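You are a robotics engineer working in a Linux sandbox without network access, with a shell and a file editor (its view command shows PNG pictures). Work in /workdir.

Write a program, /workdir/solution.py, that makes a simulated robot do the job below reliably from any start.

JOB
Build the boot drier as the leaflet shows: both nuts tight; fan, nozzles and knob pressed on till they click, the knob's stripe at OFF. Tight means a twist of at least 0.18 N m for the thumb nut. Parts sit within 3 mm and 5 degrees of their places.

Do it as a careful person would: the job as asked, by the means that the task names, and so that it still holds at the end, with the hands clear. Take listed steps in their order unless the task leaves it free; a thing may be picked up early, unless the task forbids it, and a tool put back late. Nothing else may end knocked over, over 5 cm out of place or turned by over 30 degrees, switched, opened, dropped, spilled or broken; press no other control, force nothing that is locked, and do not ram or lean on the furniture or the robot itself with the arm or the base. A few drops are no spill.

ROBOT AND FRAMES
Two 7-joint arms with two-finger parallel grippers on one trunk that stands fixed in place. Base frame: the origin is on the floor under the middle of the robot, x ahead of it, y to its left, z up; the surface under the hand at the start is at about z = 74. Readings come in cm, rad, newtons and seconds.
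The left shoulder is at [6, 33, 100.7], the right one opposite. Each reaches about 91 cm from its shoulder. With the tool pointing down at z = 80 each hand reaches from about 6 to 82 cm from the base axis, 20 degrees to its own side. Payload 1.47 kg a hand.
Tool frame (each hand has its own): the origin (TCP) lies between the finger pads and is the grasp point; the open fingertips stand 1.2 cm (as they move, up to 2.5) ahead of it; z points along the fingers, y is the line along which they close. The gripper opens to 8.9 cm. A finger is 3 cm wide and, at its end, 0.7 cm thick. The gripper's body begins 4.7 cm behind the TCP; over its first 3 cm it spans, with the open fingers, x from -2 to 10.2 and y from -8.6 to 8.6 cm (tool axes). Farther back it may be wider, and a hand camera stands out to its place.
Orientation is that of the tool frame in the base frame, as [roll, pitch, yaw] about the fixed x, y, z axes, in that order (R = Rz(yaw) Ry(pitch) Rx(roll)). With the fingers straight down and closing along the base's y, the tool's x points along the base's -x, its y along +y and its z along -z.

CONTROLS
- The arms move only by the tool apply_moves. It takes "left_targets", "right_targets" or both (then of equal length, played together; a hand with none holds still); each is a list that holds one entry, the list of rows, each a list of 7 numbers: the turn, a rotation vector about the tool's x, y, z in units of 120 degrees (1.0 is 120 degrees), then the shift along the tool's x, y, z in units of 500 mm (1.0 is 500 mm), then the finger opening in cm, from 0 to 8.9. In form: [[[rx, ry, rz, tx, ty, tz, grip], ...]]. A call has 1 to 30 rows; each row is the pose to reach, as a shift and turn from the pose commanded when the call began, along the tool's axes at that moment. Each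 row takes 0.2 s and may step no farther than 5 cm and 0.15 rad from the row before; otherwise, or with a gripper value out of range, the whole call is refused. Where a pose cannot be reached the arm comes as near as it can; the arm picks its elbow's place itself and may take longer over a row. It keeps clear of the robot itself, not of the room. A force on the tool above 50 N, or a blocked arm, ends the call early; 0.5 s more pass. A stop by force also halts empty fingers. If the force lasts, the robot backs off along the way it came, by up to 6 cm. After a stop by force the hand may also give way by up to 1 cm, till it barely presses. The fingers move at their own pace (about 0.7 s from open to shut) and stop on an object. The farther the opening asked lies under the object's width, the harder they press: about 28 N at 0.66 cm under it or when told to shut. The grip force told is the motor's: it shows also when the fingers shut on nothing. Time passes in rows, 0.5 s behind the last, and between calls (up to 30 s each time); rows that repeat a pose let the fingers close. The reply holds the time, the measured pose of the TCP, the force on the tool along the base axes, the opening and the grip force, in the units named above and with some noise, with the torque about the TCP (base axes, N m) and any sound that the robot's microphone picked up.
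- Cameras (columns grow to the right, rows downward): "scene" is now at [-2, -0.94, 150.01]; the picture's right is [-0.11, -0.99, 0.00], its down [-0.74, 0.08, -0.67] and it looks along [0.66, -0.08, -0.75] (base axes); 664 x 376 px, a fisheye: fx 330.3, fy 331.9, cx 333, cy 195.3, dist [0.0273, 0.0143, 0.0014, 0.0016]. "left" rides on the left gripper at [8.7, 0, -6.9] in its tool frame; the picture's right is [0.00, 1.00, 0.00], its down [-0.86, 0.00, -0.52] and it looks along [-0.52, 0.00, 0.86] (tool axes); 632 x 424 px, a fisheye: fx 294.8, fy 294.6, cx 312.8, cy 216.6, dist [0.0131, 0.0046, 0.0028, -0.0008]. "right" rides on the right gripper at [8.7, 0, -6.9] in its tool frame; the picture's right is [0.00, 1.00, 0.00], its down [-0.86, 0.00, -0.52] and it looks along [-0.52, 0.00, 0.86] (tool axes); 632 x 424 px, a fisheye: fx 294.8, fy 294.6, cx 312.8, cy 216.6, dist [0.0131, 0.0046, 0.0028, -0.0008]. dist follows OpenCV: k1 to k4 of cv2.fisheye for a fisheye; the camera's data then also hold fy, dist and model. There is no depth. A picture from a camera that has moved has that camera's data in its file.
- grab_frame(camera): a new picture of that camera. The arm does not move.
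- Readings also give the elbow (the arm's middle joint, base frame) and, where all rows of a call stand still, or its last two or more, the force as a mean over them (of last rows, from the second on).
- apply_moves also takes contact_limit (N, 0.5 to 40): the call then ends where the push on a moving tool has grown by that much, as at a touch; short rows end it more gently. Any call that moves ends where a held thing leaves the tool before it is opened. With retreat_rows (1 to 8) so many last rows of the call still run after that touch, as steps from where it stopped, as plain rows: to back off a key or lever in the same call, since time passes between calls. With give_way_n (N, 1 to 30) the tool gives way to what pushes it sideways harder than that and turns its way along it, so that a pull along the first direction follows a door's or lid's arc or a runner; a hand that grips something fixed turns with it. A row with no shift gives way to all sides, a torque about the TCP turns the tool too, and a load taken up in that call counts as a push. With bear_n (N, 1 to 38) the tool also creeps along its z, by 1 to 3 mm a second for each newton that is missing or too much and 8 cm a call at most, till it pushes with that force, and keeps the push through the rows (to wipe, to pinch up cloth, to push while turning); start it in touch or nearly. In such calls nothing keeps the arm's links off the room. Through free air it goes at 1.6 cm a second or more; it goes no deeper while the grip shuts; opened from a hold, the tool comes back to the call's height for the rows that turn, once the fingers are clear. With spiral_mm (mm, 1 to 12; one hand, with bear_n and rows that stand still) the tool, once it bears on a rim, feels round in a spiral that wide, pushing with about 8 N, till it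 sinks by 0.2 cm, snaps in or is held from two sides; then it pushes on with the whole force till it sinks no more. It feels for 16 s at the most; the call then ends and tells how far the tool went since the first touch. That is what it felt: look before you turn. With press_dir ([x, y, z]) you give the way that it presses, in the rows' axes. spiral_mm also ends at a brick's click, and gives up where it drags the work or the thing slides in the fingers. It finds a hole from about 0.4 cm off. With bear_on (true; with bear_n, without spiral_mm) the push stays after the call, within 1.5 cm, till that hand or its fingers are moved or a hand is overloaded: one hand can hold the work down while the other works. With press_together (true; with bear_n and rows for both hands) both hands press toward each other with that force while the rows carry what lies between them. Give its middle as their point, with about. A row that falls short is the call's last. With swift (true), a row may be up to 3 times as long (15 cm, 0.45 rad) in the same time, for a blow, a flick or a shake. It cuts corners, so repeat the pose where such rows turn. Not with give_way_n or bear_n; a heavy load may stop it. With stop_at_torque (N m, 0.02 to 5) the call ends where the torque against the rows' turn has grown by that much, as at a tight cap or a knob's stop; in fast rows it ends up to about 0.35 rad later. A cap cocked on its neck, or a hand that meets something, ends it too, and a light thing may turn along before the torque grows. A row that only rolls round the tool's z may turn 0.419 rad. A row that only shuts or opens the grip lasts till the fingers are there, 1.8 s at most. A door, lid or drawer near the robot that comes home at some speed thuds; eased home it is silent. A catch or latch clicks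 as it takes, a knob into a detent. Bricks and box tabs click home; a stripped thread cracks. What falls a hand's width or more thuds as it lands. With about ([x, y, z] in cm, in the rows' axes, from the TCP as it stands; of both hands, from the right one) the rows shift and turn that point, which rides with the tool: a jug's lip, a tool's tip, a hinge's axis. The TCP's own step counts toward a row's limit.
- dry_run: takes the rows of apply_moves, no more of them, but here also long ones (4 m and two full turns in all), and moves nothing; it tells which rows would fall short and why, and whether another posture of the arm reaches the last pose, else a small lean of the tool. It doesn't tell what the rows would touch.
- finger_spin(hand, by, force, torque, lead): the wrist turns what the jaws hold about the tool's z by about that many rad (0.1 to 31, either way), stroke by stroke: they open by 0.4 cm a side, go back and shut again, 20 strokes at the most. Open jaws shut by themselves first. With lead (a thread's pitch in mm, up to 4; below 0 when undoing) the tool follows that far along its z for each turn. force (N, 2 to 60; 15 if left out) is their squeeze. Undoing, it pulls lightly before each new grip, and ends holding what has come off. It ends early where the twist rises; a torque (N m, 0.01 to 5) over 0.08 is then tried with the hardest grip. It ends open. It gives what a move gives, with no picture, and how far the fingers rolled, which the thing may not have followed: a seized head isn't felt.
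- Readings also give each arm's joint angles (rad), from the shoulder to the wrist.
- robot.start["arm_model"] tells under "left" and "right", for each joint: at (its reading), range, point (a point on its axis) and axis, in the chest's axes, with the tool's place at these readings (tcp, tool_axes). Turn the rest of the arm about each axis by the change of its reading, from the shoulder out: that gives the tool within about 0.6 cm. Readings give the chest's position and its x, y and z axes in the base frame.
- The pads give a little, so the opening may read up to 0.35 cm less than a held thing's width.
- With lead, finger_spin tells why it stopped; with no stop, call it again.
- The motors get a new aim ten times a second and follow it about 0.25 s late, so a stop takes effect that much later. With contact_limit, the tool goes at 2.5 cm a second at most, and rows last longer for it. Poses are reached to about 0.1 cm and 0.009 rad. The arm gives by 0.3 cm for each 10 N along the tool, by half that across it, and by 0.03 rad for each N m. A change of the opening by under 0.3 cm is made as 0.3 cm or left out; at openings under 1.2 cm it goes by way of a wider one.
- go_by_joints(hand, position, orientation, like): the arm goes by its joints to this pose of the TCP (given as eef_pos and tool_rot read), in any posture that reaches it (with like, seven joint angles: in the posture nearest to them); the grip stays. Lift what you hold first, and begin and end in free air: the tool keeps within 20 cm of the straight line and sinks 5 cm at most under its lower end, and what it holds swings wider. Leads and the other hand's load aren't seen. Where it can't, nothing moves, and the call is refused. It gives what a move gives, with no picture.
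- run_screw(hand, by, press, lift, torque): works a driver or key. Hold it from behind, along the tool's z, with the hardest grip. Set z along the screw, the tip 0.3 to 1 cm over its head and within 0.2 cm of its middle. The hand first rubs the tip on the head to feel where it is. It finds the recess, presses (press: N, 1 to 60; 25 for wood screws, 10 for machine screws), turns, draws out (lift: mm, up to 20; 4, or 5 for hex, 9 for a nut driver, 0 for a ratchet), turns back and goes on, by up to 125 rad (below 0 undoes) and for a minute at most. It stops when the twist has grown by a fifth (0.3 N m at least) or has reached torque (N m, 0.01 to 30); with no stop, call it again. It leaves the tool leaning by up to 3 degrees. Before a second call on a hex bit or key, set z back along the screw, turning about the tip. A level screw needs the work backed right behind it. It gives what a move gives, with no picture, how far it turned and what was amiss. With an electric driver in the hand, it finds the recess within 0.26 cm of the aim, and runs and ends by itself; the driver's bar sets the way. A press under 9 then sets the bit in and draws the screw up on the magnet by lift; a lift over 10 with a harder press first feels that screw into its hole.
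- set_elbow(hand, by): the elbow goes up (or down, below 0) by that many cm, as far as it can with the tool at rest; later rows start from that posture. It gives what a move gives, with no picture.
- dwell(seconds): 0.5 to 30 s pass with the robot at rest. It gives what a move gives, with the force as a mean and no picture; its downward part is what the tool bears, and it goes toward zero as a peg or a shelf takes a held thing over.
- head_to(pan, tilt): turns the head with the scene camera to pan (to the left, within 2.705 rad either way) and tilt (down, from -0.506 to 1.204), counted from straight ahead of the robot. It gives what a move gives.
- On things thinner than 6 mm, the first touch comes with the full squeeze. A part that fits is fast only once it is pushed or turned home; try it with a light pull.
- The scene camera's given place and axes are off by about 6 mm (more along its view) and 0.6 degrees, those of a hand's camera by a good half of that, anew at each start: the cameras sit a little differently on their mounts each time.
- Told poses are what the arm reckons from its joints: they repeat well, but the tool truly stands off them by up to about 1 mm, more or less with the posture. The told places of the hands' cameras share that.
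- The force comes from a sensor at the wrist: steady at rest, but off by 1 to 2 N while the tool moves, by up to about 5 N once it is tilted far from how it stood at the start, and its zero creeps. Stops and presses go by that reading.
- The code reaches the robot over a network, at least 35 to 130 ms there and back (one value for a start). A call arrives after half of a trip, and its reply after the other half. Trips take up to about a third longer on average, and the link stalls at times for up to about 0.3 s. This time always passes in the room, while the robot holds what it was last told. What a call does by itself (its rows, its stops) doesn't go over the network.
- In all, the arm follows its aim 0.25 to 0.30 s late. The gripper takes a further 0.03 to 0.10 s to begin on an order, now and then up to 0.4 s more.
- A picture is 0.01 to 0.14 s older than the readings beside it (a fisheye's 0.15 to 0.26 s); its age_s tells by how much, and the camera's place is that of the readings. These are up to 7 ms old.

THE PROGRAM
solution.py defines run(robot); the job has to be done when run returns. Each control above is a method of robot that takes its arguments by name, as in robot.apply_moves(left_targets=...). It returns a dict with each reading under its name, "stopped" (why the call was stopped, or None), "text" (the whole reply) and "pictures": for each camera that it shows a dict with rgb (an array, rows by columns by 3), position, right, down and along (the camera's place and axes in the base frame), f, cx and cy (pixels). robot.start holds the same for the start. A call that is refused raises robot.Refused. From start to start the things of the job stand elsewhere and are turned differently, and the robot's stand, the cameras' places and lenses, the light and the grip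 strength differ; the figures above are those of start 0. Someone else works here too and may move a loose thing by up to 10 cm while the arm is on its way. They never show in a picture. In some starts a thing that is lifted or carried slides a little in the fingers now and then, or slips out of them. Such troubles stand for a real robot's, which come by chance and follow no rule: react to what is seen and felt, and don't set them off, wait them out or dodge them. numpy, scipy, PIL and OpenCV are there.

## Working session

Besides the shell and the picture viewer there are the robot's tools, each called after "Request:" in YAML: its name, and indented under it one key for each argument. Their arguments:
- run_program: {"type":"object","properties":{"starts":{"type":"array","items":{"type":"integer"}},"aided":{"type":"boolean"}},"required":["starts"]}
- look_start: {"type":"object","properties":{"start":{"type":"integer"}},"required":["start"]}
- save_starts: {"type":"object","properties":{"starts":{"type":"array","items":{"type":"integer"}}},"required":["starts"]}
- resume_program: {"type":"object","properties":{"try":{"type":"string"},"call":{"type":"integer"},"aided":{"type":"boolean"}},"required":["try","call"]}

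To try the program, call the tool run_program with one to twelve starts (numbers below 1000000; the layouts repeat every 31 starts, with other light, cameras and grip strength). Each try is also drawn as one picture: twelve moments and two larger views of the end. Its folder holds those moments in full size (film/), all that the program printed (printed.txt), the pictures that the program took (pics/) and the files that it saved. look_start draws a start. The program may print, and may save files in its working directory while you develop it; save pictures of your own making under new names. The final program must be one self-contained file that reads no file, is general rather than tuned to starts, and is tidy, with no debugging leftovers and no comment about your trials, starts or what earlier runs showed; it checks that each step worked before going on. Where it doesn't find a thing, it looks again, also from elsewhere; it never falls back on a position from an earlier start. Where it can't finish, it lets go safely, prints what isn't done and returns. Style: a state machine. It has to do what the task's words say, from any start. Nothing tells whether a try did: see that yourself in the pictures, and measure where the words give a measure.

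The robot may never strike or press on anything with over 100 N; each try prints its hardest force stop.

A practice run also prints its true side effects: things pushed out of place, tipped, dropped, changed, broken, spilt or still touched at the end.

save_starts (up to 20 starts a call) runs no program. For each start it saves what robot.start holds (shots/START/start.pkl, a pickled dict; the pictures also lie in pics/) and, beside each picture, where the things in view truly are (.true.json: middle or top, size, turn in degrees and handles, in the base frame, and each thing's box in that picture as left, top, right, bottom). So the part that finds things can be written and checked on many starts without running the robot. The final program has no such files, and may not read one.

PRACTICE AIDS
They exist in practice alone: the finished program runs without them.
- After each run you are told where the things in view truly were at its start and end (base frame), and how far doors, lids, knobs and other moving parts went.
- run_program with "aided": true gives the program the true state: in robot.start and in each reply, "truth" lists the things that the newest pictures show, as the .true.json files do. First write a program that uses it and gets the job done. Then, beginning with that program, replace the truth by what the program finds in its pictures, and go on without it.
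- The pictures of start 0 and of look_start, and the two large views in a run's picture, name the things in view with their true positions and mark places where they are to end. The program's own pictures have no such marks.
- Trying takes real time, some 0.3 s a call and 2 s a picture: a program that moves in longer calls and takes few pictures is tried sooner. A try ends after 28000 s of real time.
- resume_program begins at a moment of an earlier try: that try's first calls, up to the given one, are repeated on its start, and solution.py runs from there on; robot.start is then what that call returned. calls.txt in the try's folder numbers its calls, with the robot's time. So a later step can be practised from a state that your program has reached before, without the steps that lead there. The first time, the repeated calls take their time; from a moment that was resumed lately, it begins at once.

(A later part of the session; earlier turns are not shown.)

View /workdir/pics/t.png

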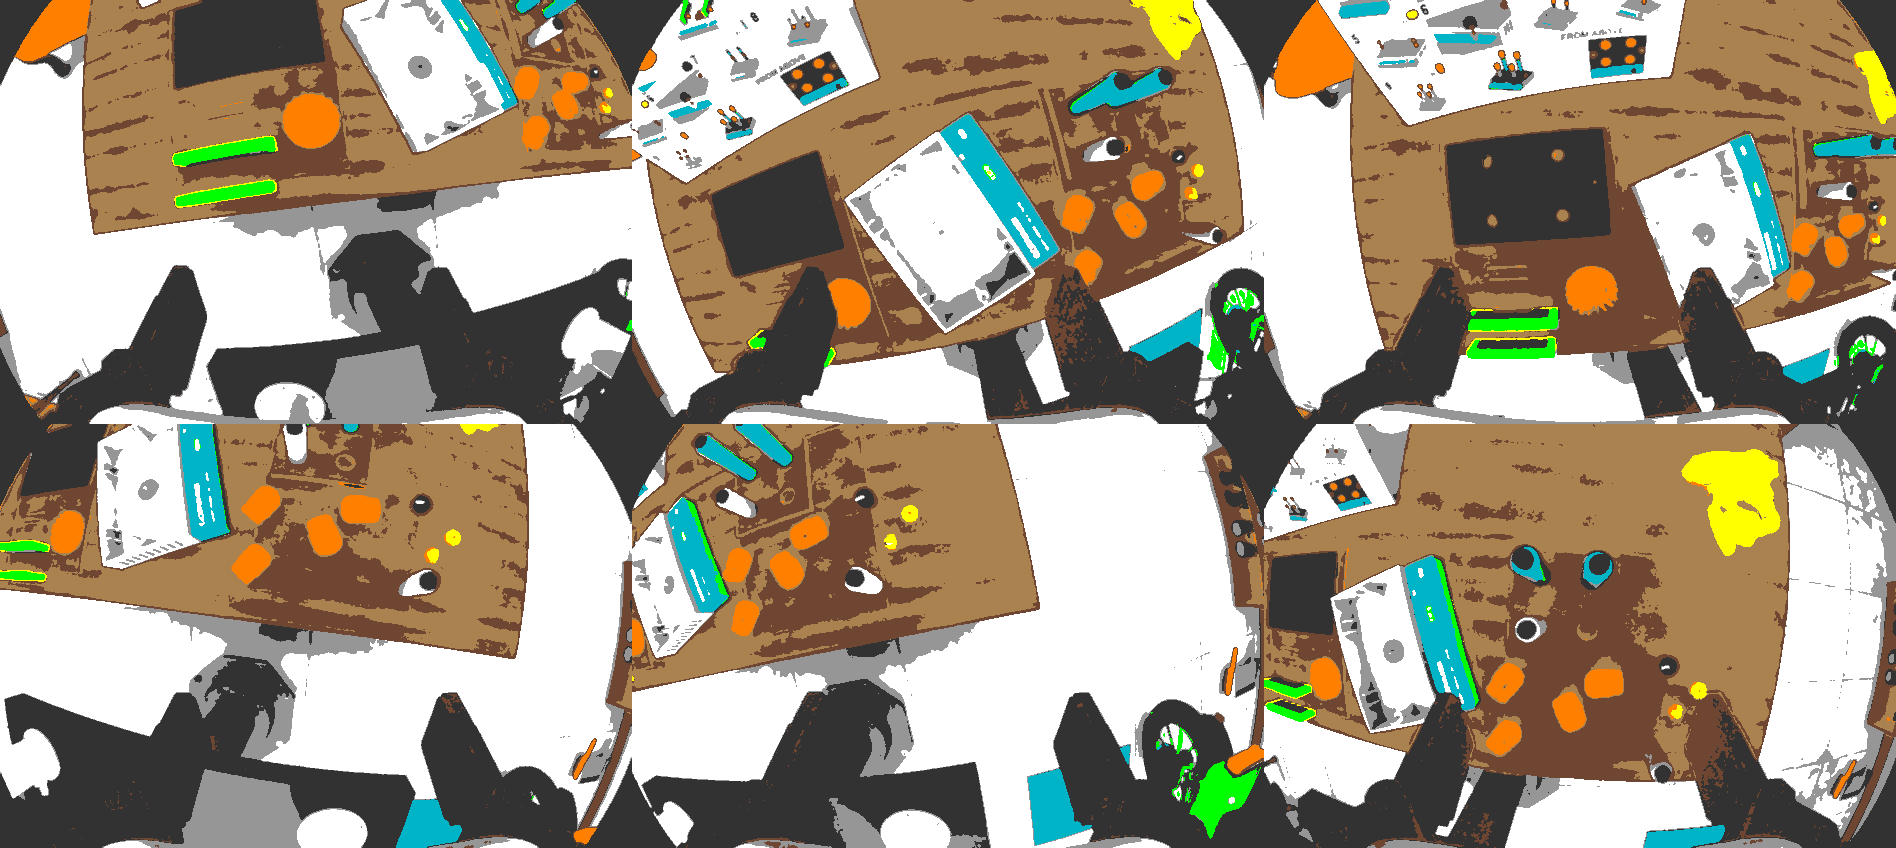

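```bash
cd /workdir && ls -la . src dev && wc -l src/*.py && cat src/00_head.py src/10_shape.py
```

```text
.:
total 68
drwxr-xr-x  9 agent agent  4096 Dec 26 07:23 .
drwxr-xr-x 22 root  root   4096 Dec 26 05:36 ..
drwxr-xr-x  2 agent agent  4096 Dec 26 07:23 dev
drwxr-xr-x  3 agent agent  4096 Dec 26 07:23 old
drwxr-xr-x  2 agent agent  4096 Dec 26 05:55 pics
drwxr-xr-x 36 agent agent  4096 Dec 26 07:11 runs
drwxr-xr-x 33 agent agent  4096 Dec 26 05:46 shots
-rw-r--r--  1 agent agent 27832 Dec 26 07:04 solution.py
drwxr-xr-x  2 agent agent  4096 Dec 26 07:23 src
drwxr-xr-x  3 agent agent  4096 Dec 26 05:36 start0

dev:
total 660
drwxr-xr-x 2 agent agent   4096 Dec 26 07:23 .
drwxr-xr-x 9 agent agent   4096 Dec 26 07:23 ..
-rw-r--r-- 1 agent agent   2421 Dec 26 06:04 cam.py
-rw-r--r-- 1 agent agent 533081 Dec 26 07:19 col.pkl
-rw-r--r-- 1 agent agent   3495 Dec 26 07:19 col.py
-rw-r--r-- 1 agent agent   1333 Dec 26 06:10 e1.py
-rw-r--r-- 1 agent agent    951 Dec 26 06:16 e2.py
-rw-r--r-- 1 agent agent    492 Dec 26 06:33 e3.py
-rw-r--r-- 1 agent agent   3118 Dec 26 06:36 e4.py
-rw-r--r-- 1 agent agent   3876 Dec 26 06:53 e5.py
-rw-r--r-- 1 agent agent   5923 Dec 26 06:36 exp.py
-rw-r--r-- 1 agent agent   3603 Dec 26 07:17 fingers.py
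-rw-r--r-- 1 agent agent    392 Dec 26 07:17 fpar.pkl
-rw-r--r-- 1 agent agent   6907 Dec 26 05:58 head.py
-rw-r--r-- 1 agent agent   3777 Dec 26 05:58 kin.py
-rw-r--r-- 1 agent agent   1887 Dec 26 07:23 lib.py
-rw-r--r-- 1 agent agent   1883 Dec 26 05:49 lib0.py
-rw-r--r-- 1 agent agent     13 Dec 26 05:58 lib1.py
-rw-r--r-- 1 agent agent   1234 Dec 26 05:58 lib2.py
-rw-r--r-- 1 agent agent    457 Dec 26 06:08 m0.pkl
-rw-r--r-- 1 agent agent   1084 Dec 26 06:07 m11.pkl
-rw-r--r-- 1 agent agent   2345 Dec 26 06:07 m_base.py
-rw-r--r-- 1 agent agent   1735 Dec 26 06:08 m_small.py
-rw-r--r-- 1 agent agent   3783 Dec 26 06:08 m_small2.py
-rw-r--r-- 1 agent agent   4955 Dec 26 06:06 meas.py
-rwxr-xr-x 1 agent agent    177 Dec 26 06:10 mk.sh
-rw-r--r-- 1 agent agent    457 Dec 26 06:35 mont.py
-rw-r--r-- 1 agent agent   4669 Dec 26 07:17 mounts.pkl
-rw-r--r-- 1 agent agent    200 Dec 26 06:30 ov.py
-rw-r--r-- 1 agent agent   1111 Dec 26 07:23 t1.py
-rw-r--r-- 1 agent agent   1230 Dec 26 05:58 t_kin.py

src:
total 44
drwxr-xr-x 2 agent agent  4096 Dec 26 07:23 .
drwxr-xr-x 9 agent agent  4096 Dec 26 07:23 ..
-rw-r--r-- 1 agent agent  3028 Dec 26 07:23 00_head.py
-rw-r--r-- 1 agent agent 10129 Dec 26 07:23 10_shape.py
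-rw-r--r-- 1 agent agent  3367 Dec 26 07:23 15_parts.py
-rw-r--r-- 1 agent agent  4016 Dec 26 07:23 20_view.py
-rw-r--r-- 1 agent agent  4928 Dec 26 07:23 30_fit.py
-rw-r--r-- 1 agent agent  3604 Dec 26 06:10 50_kin.py
  101 src/00_head.py
  192 src/10_shape.py
   61 src/15_parts.py
   81 src/20_view.py
   85 src/30_fit.py
   64 src/50_kin.py
  584 total
"""Builds the boot drier: fan, filters, cover, nuts, knob, long tubes, short tubes, nozzles.

Lengths are in cm, angles in rad, forces in N. Every part is found in the hand cameras' pictures by
fitting its shape, and every step is a state that checks its own result before the next one begins.
"""
import functools
import itertools

import cv2
import numpy as np
from scipy import ndimage
from scipy.spatial.transform import Rotation

UP = np.array([0.0, 0.0, 1.0])
HANDS = ("left", "right")


# ---------------------------------------------------------------- geometry

def unit(v):
    v = np.asarray(v, float)
    return v / (np.linalg.norm(v, axis=-1, keepdims=True) + 1e-12)


def turn(vector):
    vector = np.array(vector, float)
    return Rotation.from_rotvec(vector.reshape(-1, 3)).as_matrix().reshape(vector.shape + (3,))


def turn_vector(R):
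    return Rotation.from_matrix(np.array(R).reshape(-1, 3, 3)).as_rotvec().reshape(R.shape[:-1])


def turn_onto(a, b):
    """The smallest turn that takes direction a to direction b."""
    axis = np.cross(a, b) + 1e-7 * np.cross(a, [0.6, 0.7, 0.39])
    return turn(unit(axis * 1e6) * angle_between(a, b)[..., None])


def angle_between(a, b):
    return np.arctan2(np.linalg.norm(np.cross(a, b), axis=-1), np.sum(np.multiply(a, b), axis=-1))


class Pose:
    """A place and three axes, or an array of them; poses chain with @."""

    def __init__(self, p=(0, 0, 0), R=np.eye(3)):
        p, R = np.array(p, float), np.array(R, float)
        many = np.broadcast_shapes(p.shape[:-1], R.shape[:-2])
        self.p, self.R = np.broadcast_to(p, many + (3,)), np.broadcast_to(R, many + (3, 3))

    def __matmul__(self, other):
        return Pose((self.R @ other.p[..., None])[..., 0] + self.p, self.R @ other.R)

    def __getitem__(self, index):
        return Pose(self.p[index], self.R[index])

    def __len__(self):
        return len(self.p)

    def flat(self):
        return Pose(self.p.reshape(-1, 3), self.R.reshape(-1, 3, 3))

    def inverse(self):
        return Pose(-(self.p[..., None, :] @ self.R)[..., 0, :], np.swapaxes(self.R, -1, -2))

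    def out(self, points):
        points = np.asarray(points, float)
        return points @ np.swapaxes(self.R, -1, -2) + (self.p if points.ndim == 1 else self.p[..., None, :])

    def into(self, points):
        return (np.asarray(points, float) - self.p) @ self.R

    def shifted(self, shift):
        return Pose(self.p + shift, self.R)

    def backed(self, distance):
        return self.shifted(-np.asarray(distance)[..., None] * self.z)

    @property
    def z(self):
        return self.R[..., 2]

    @property
    def yaw(self):
        return np.arctan2(self.R[..., 1, 0], self.R[..., 0, 0])


def level(p, yaw=0.0):
    return Pose(p, turn(np.multiply.outer(yaw, UP)))


def joined(poses):
    poses = [pose.flat() for pose in poses]
    return Pose(np.concatenate([pose.p for pose in poses]), np.concatenate([pose.R for pose in poses]))


def circle(n):
    return np.arange(n) * 2 * np.pi / n


PAINTS = ("wood", "board", "orange", "brass", "teal", "green", "white", "grey", "dark", "none")
WOOD, BOARD, ORANGE, BRASS, TEAL, GREEN, WHITE, GREY, DARK, NONE = range(len(PAINTS))


def spread(length, pitch):
    """Evenly spaced shares of a length, about a pitch apart, as a column."""
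    n = max(1, round(length / pitch))
    return (np.arange(n)[:, None] + 0.5) / n


class Shape:
    """A solid of boxes and turned bodies, with points on its skin and the edges that a camera can see on it.

    A box is (paint, x, y, half x, half y, bottom, top), a turned body (paint, x, y, [(radius, z), ...]),
    and a ring (x, y, radius, z, facing) is the rim of a hole in a face that looks up (1) or down (-1).
    """

    def __init__(self, boxes=(), turned=(), rings=(), pitch=0.3):
        self.boxes = np.array([(x, y, (a + b) / 2, hx, hy, (b - a) / 2)
                               for _, x, y, hx, hy, a, b in boxes]).reshape(-1, 6)
        self.cones = np.array([(x, y, r, a, s, b, paint) for paint, x, y, line in turned
                               for (r, a), (s, b) in zip(line, line[1:]) if b > a]).reshape(-1, 7)
        x, y, r, a, s, b = self.cones.T[:6]
        self.rods = np.stack([x, y, (a + b) / 2, np.minimum(r, s), np.maximum(r, s), (b - a) / 2], 1)
        self.pitch, self.runs, self.patches = pitch, [], []
        for (paint, *_), box in zip(boxes, self.boxes):
            self.add_box(paint, box[:3], box[3:])
        for paint, x, y, line in turned:
            self.add_turned(paint, x, y, np.array([(0, line[0][1]), *line, (0, line[-1][1])], float))
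        for x, y, r, z, facing in rings:
            self.add_circle(NONE, x, y, r, z, (0, facing), (0, facing))
        self.points, self.along, self.face_a, self.face_b, self.paint = map(np.concatenate, zip(*self.runs))
        self.sharp = ((self.face_a * self.face_b).sum(1) < 0.6) | (self.paint == NONE)
        self.middle = (self.points.min(0) + self.points.max(0)) / 2
        self.radius = np.linalg.norm(self.points - self.middle, axis=1).max()
        skin = np.concatenate([points for points, _ in self.patches] + [self.points[::2]])
        paints = np.concatenate([np.full(len(points), paint) for points, paint in self.patches] + [self.paint[::2]])
        outside = (self.distance(skin) > -0.005) | (np.arange(len(skin)) >= len(skin) - len(self.points[::2]))
        self.skin, self.skin_paint = skin[outside], paints[outside]

    def add_run(self, paint, *columns):
        n = len(columns[0])
        self.runs.append([np.broadcast_to(c, (n, 3)) for c in columns] + [np.full(n, paint)])

    def add_box(self, paint, middle, half):
        for k, side in itertools.product(range(3), (-1, 1)):
            along, a, b = np.roll(np.eye(3), -k, axis=0) * [[1], [side], [1]]
            for c in (b, -b):
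                shares = 2 * spread(2 * half[k], self.pitch) - 1
                self.add_run(paint, middle + (a + c + shares * along) * half, along, a, c)
            s, t = (2 * spread(2 * half @ e, 4 * self.pitch) - 1 for e in (along, b))
            self.patches.append(((middle + (a + s[:, None] * along + t * b) * half).reshape(-1, 3), paint))

    def add_turned(self, paint, x, y, line):
        normals = unit(np.diff(line, axis=0))[:, ::-1] * [1, -1]
        for (r, z), below, above in zip(line[1:-1], normals, normals[1:]):
            self.add_circle(paint, x, y, r, z, below, above)
        for a, b in zip(line, line[1:]):
            for r, z in a + (b - a) * spread(np.linalg.norm(b - a), 4 * self.pitch):
                t = circle(max(3, round(1.6 * r / self.pitch)))
                self.patches.append(((x, y, z) + r * np.stack([np.cos(t), np.sin(t), 0 * t], 1), paint))

    def add_circle(self, paint, x, y, r, z, below, above):
        t = circle(max(16, round(2 * np.pi * r / self.pitch)))
        out = np.stack([np.cos(t), np.sin(t), 0 * t], 1)
        self.add_run(paint, (x, y, z) + r * out, np.cross(UP, out),
                     below[0] * out + below[1] * UP, above[0] * out + above[1] * UP)

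    def distance(self, points):
        """Signed distance of points from the surface."""
        x, y, z = np.moveaxis(points, -1, 0)
        best = np.full(x.shape, np.inf)
        for cx, cy, cz, hx, hy, hz in self.boxes:
            a, b, c = np.abs(x - cx) - hx, np.abs(y - cy) - hy, np.abs(z - cz) - hz
            beyond = np.sqrt(np.maximum(a, 0) ** 2 + np.maximum(b, 0) ** 2 + np.maximum(c, 0) ** 2)
            best = np.minimum(best, beyond + np.minimum(np.maximum(np.maximum(a, b), c), 0))
        for cx, cy, cz, _, r, hz in self.rods:
            a, c = np.sqrt((x - cx) ** 2 + (y - cy) ** 2) - r, np.abs(z - cz) - hz
            beyond = np.sqrt(np.maximum(a, 0) ** 2 + np.maximum(c, 0) ** 2)
            best = np.minimum(best, beyond + np.minimum(np.maximum(a, c), 0))
        return best

    def hides(self, points, eye, grow=0.0):
        """Which points this solid, grown by so much, hides from the eye."""
        d = (eye - points + 1e-9)[:, None]
        o = points[:, None] - self.boxes[:, :3]
        mid, half = -o / d, np.maximum(self.boxes[:, 3:] + grow, 0) / np.abs(d)
        hidden = (np.maximum((mid - half).max(-1), 0) < np.minimum((mid + half).min(-1), 1)).any(1)
        o = points[:, None] - self.rods[:, :3]
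        dd = (d[..., :2] ** 2).sum(-1)
        mid = -(o[..., :2] * d[..., :2]).sum(-1) / dd
        half = mid ** 2 - ((o[..., :2] ** 2).sum(-1) - np.maximum(self.rods[:, 3] + grow, 0) ** 2) / dd
        half = np.sqrt(np.maximum(half, 0))
        z_mid, z_half = -o[..., 2] / d[..., 2], (self.rods[:, 5] + grow / 3) / np.abs(d[..., 2])
        enter, leave = np.maximum(mid - half, z_mid - z_half), np.minimum(mid + half, z_mid + z_half)
        return hidden | (np.maximum(enter, 0) < np.minimum(leave, 1)).any(1)

    def edges(self, eye):
        """Points on the visible edges, their directions, the way out of the outline (none on creases), their paints."""
        sight = unit(eye - self.points)
        a, b = (self.face_a * sight).sum(1), (self.face_b * sight).sum(1)
        outline = (a > 0) != (b > 0)
        keep = outline | ((a > 0.08) & (b > 0.08) & self.sharp)
        outward = (self.face_a + self.face_b) * outline[:, None]
        found = [(self.points[keep], self.along[keep], outward[keep], self.paint[keep])]
        for x, y, r, low, s, high, paint in self.cones:
            e = eye - (x, y, low)
            cosine = (r + (s - r) / (high - low) * e[2]) / (np.hypot(e[0], e[1]) + 1e-9)
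            shares = spread(np.hypot(high - low, s - r), self.pitch)
            for side in (-1, 1) if abs(cosine) < 0.97 else ():
                t = np.arctan2(e[1], e[0]) + side * np.arccos(cosine)
                out, each = np.array([np.cos(t), np.sin(t), 0]), np.ones_like(shares)
                run, normal = (s - r) * out + (high - low) * UP, (high - low) * out - (s - r) * UP
                found.append(((x, y, low) + r * out + shares * run, each * unit(run), each * unit(normal),
                              np.full(len(shares), int(paint))))
        points, along, outward, paint = map(np.concatenate, zip(*found))
        seen = ~self.hides(points, eye, -0.06)
        return points[seen], along[seen], outward[seen], paint[seen]


class Thing:
    """A shape at a pose."""

    def __init__(self, kind, pose, shape=None):
        self.kind, self.pose, self.shape = kind, pose, shape or SHAPES[kind]

    @property
    def middle(self):
        return self.pose.out(self.shape.middle)

    @property
    def skin(self):
        return self.pose.out(self.shape.skin)

    def at(self, pose):
        return Thing(self.kind, pose, self.shape)

    def distance(self, points):
        return self.shape.distance(self.pose.into(points))

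    def hides(self, points, eye, grow=0.0):
        sight = eye - points
        share = np.clip(((self.middle - points) * sight).sum(1) / (sight ** 2).sum(1), 0, 1)
        near = np.linalg.norm(points + share[:, None] * sight - self.middle, axis=1) < self.shape.radius + 1
        if near.any():
            near[near] = self.shape.hides(self.pose.into(points[near]), self.pose.into(eye), grow)
        return near


# ---------------------------------------------------------------- the gripper

WIDE = 8.9


def tip_ahead(opening):
    """How far the fingertips stand ahead of the TCP; they swing forward as they close."""
    return np.sqrt(5.5 ** 2 - (opening / 2 - 0.89) ** 2) - 3.0


@functools.lru_cache(maxsize=None)
def gripper_shape(opening):
    """Fingers, links and body, without the camera and the wrist."""
    tip, side = tip_ahead(opening), opening / 2
    boxes = [(NONE, 0, 0, 2.5, 5.1, -9, -4.7), (NONE, 0, 0, 3.7, 5.0, -15.5, -9), (NONE, -4.6, 0, 1.3, 1.8, -11.9, -8)]
    for s in (-1, 1):
        boxes += [(NONE, 0, s * (side + 0.38), 1.5, 0.38, tip - 1.3, tip),
                  (NONE, 0, s * (side + 0.55), 1.5, 0.55, tip - 4.2, tip - 1.3),
                  (NONE, 0, s * (side + 0.8), 1.45, 0.8, tip - 7.5, tip - 4.2),
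                  (NONE, 0, s * (side + 1.9), 0.75, 0.8, tip - 7.5, tip - 4.3),
                  (NONE, 0, s * (side + 3.4), 0.75, 0.9, tip - 8.6, tip - 5.7)]
    return Shape(boxes, pitch=0.4)


class FingerOutline:
    """The outline that the wide open fingers show to their own camera."""

    LINES = [((-1.4, 0, -0.155), (1.3, 0, -0.132)), ((-1.5, 0.054, -0.2), (-1.5, 0.047, -3.3)),
             ((1.3, 0.27, 0.106), (1.3, 0.62, 0.106)), ((1.3, 0.913, -0.15), (1.3, 0.915, -1.4)),
             ((1.3, 1.012, -1.9), (1.3, 1.021, -3.6))]

    def __init__(self, opening, eye):
        self.middle, points, along = eye, [], []
        for (a, b), side in itertools.product(np.array(self.LINES), ([1, 1, 1], [1, -1, 1])):
            shares = spread(np.linalg.norm(b - a), 0.1)
            points.append((a + (b - a) * shares + (0, opening / 2, tip_ahead(opening))) * side)
            along.append(np.ones_like(shares) * unit(b - a) * side)
        self.points, self.along = np.concatenate(points), np.concatenate(along)

    def edges(self, eye):
        return self.points, self.along, 0 * self.along, np.full(len(self.points), NONE)
```

```bash
cd /workdir && cat src/15_parts.py src/20_view.py
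```

```text
# ---------------------------------------------------------------- the parts
# The base's x runs along its length and its y away from the timer panel; a part's z points up as it is built in.

TABLE = 74.0
LEVELS = TABLE + np.array([0.0, 0.9, 1.7])
RIM, DECK = 5.6, 6.05
STUDS = [(-9.8, 0.0), (9.8, 0.0)]
SLOTS = [-6.2, 6.2]
TIMER = (7.0, -10.2)
BACK_SOCKETS = [(-5.0, 4.2), (5.0, 4.2)]
FRONT_SOCKETS = [(-5.0, -4.2), (5.0, -4.2)]
LENGTH = {"long tube": 15.2, "short tube": 10.2}
SPIGOT = 1.2


def tube_shape(paint, length):
    return Shape(turned=[(paint, 0, 0, [(1.27, 0), (1.39, 0.3), (1.39, length - SPIGOT)]),
                         (DARK, 0, 0, [(1.0, length - SPIGOT), (1.0, length)])], pitch=0.25)


def cover_solids(z):
    sockets = BACK_SOCKETS + FRONT_SOCKETS
    return ([(DARK, 0, 0, 11.5, 7.5, z, z + 0.45), (DARK, 0, 0, 2.1, 0.65, z + 0.45, z + 2.55)],
            [(DARK, *at, [(1.78, z + 0.45), (1.78, z + 2.9)]) for at in sockets],
            [(*at, 1.41, z + 2.9, 1) for at in sockets] + [(*at, 0.33, z + 0.45, 1) for at in STUDS])


def base_shape(covered):
    boxes = [(TEAL, 0, -10, 11.5, 2.5, 0, 3.85)]
    turned = [(GREY, *TIMER, [(0.26, 3.85), (0.26, 4.9)])] + [(GREY, *at, [(0.28, RIM), (0.28, 7.6)]) for at in STUDS]
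    if covered:
        lid = cover_solids(RIM)
        return Shape(boxes + [(WHITE, 0, 0, 11.5, 7.5, 0, RIM)] + lid[0], turned + lid[1], lid[2], pitch=0.35)
    boxes += [(WHITE, 0, 0, 11.5, 7.5, 0, 0.9)]
    boxes += [box for s in (-1, 1) for box in ((WHITE, 0, s * 7.3, 11.5, 0.2, 0, RIM), (WHITE, s * 11.3, 0, 0.2, 7.5, 0, RIM))]
    boxes += [(WHITE, x + d, y, 0.17, 0.5, 0.9, 4.5) for x in SLOTS for d in (-0.92, 0.92) for y in (-6.7, 6.7)]
    turned += [(GREY, 0, 0, [(2.0, 0.9), (2.0, 1.78)]), (GREY, 0, 0, [(0.26, 1.78), (0.26, 2.55)])]
    return Shape(boxes, turned + [(WHITE, *at, [(0.8, 0.9), (0.8, RIM)]) for at in STUDS], pitch=0.4)


SHAPES = {
    "base": base_shape(False),
    "covered base": base_shape(True),
    "cover": Shape(*cover_solids(0), pitch=0.35),
    "fan": Shape(turned=[(ORANGE, 0, 0, [(3.8, 0), (3.8, 0.22), (3.6, 1.8)]), (ORANGE, 0, 0, [(0.89, 1.8), (0.89, 3.4)])],
                 rings=[(0, 0, 0.28, 3.4, 1)], pitch=0.2),
    "filter": Shape([(GREEN, 0, 0, 0.7, 7.05, 0, 4.45), (DARK, 0, 0, 0.71, 5.85, 0.73, 3.73)], pitch=0.25),
    "nut": Shape(turned=[(BRASS, 0, 0, [(0.7, 0), (0.7, 0.5)]), (BRASS, 0, 0, [(1.27, 0.5), (1.27, 1.5)])],
                 rings=[(0, 0, 0.29, 1.5, 1), (0, 0, 0.29, 0, -1)], pitch=0.15),
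    "knob": Shape([(WHITE, -0.61, 0, 0.67, 0.17, 1.9, 2.01)], [(DARK, 0, 0, [(1.38, 0), (1.28, 2.0)])], pitch=0.15),
    "long tube": tube_shape(TEAL, LENGTH["long tube"]),
    "short tube": tube_shape(WHITE, LENGTH["short tube"]),
    "nozzle": Shape(turned=[(ORANGE, 0, 0, [(1.6, 0), (1.6, 1.2), (1.8, 1.8), (1.8, 3.83), (1.4, 4.52), (0.7, 4.8)])],
                    rings=[(0, 0, 1.07, 0, -1)], pitch=0.2),
    "tube board": Shape([(BOARD, 0, 0, 16, 12, 0, 0.9), (BOARD, 8.3, 4, 6.8, 7, 0.9, 2.7)],
                        rings=[(x, y, 1.45, 2.7, 1) for x in (4.5, 11.5) for y in (0.5, 7.5)], pitch=0.5),
    "cover board": Shape([(BOARD, 0, 0, 16, 13, 0, 0.9)] + [(BOARD, 7.5, y, 6.5, 0.45, 0.9, 1.7) for y in (-7.3, 7.3)]
                         + [(BOARD, x + d, 4, 0.15, 3, 0.9, 1.9) for x in (-5, -11.5) for d in (-0.9, 0.9)], pitch=0.5),
}


# ---------------------------------------------------------------- pictures

# log(R/G) and log(B/G) of each paint, from glare to shade, in a light that gives the table's wood WOOD_TINT.
WOOD_TINT = np.array([0.306, -0.422])
TINTS = {WOOD: [(0.31, -0.44), (0.33, -0.52)], BOARD: [(0.22, -0.27), (0.26, -0.33)],
         ORANGE: [(0.54, -0.45), (0.58, -0.8), (0.66, -1.2), (0.78, -1.7), (0.9, -2.4)],
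         BRASS: [(0.08, -0.6), (0.22, -0.88), (0.28, -1.25), (0.3, -1.8)], TEAL: [(-0.33, -0.05), (-0.7, -0.02)],
         GREEN: [(-0.3, -0.32), (-0.6, -0.55)], GREY: [(0.0, 0.0), (0.06, -0.13)]}


def paint_tables():
    """The paint of each tint, and how well a pixel of one paint speaks for a surface of another."""
    grid = np.stack(np.meshgrid(*[np.arange(-128, 128) / 50] * 2, indexing="ij"), -1)
    gaps = [np.min([np.linalg.norm((grid - tint) * [2, 1], axis=-1) for tint in tints], 0) for tints in TINTS.values()]
    like = np.eye(len(PAINTS), dtype=np.float32)
    like[:, [WOOD, BOARD]] = -1
    like[BOARD, [WOOD, BOARD]] = -0.7, 1
    like[WHITE:NONE, WHITE:NONE] = [[1, 0.7, 0], [0.7, 1, 0.7], [-0.3, 0.7, 1]]
    like[NONE] = 0
    return np.array(list(TINTS), np.uint8)[np.argmin(gaps, 0)], like


PAINT_OF_TINT, LIKE = paint_tables()


class View:
    """One picture of a hand camera. mount is the camera's pose on the tool, wood the table's colour in it."""

    def __init__(self, picture, tool, opening, mount, wood):
        self.tool, self.camera = tool, tool @ mount
        self.focal = np.array([picture["f"], picture["fy"]])
        self.centre = np.array([picture["cx"], picture["cy"]])
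        self.lens = np.r_[picture["dist"][::-1], 1.0]
        self.rgb = picture["rgb"]
        self.size = np.array(self.rgb.shape[1::-1])
        self.blinds = [Thing("gripper", tool, gripper_shape(round(opening * 5) / 5))]
        shade = np.log((cv2.GaussianBlur(self.rgb.astype(np.float32), (0, 0), 0.8) + 2) / np.float32(wood))
        tint = np.clip((shade[..., ::2] - shade[..., 1:2] + WOOD_TINT) * 50 + 128.5, 0, 255).astype(np.uint8)
        self.paints = PAINT_OF_TINT[tint[..., 0], tint[..., 1]]
        grey, light = self.paints == GREY, shade[..., 1]
        self.paints[grey & (light > 0.15)] = WHITE
        self.paints[(grey & (light < -0.3)) | (shade.max(2) < -1.7)] = DARK

    def smooth(self):
        return cv2.GaussianBlur(self.rgb.astype(np.float32), (0, 0), 0.6)

    def pixels(self, points):
        q = self.camera.into(points)
        r = np.sqrt(q[..., 0] ** 2 + q[..., 1] ** 2) + 1e-9
        t = np.minimum(np.arctan2(r, q[..., 2]), 1.6)
        return self.centre + q[..., :2] * self.focal * (t * np.polyval(self.lens, t * t) / r)[..., None]

    def cells(self, points):
        """The flat index of the pixel of each point; points outside of the picture get a border pixel."""
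        uv = np.clip(self.pixels(points) + 0.5, 0, self.size - 1).astype(np.int32)
        return uv[..., 1] * self.size[0] + uv[..., 0]

    def rays(self, pixels):
        q = (np.asarray(pixels, float) - self.centre) / self.focal
        t = bent = np.linalg.norm(q, axis=-1, keepdims=True) + 1e-9
        for _ in range(5):
            t = bent / np.polyval(self.lens, t * t)
        return np.concatenate([np.sin(t) * q / bent, np.cos(t)], -1) @ self.camera.R.T

    def shows(self, points, others=(), grow=0.15):
        """Which points lie in the picture, hidden neither by the gripper nor by the other things."""
        uv = self.pixels(points)
        seen = ((uv > 6) & (uv < self.size - 7)).all(1)
        seen &= np.linalg.norm((uv - self.centre) / self.focal, axis=1) < 1.03
        for thing in [*self.blinds, *others]:
            seen[seen] = ~thing.hides(points[seen], self.camera.p, grow)
        return seen


def sample(image, uv, how=cv2.INTER_LINEAR):
    """The image at an (n, m) table of pixel places."""
    uv = uv.astype(np.float32)
    return cv2.remap(image, uv[..., 0], uv[..., 1], how, borderMode=cv2.BORDER_REPLICATE)
```

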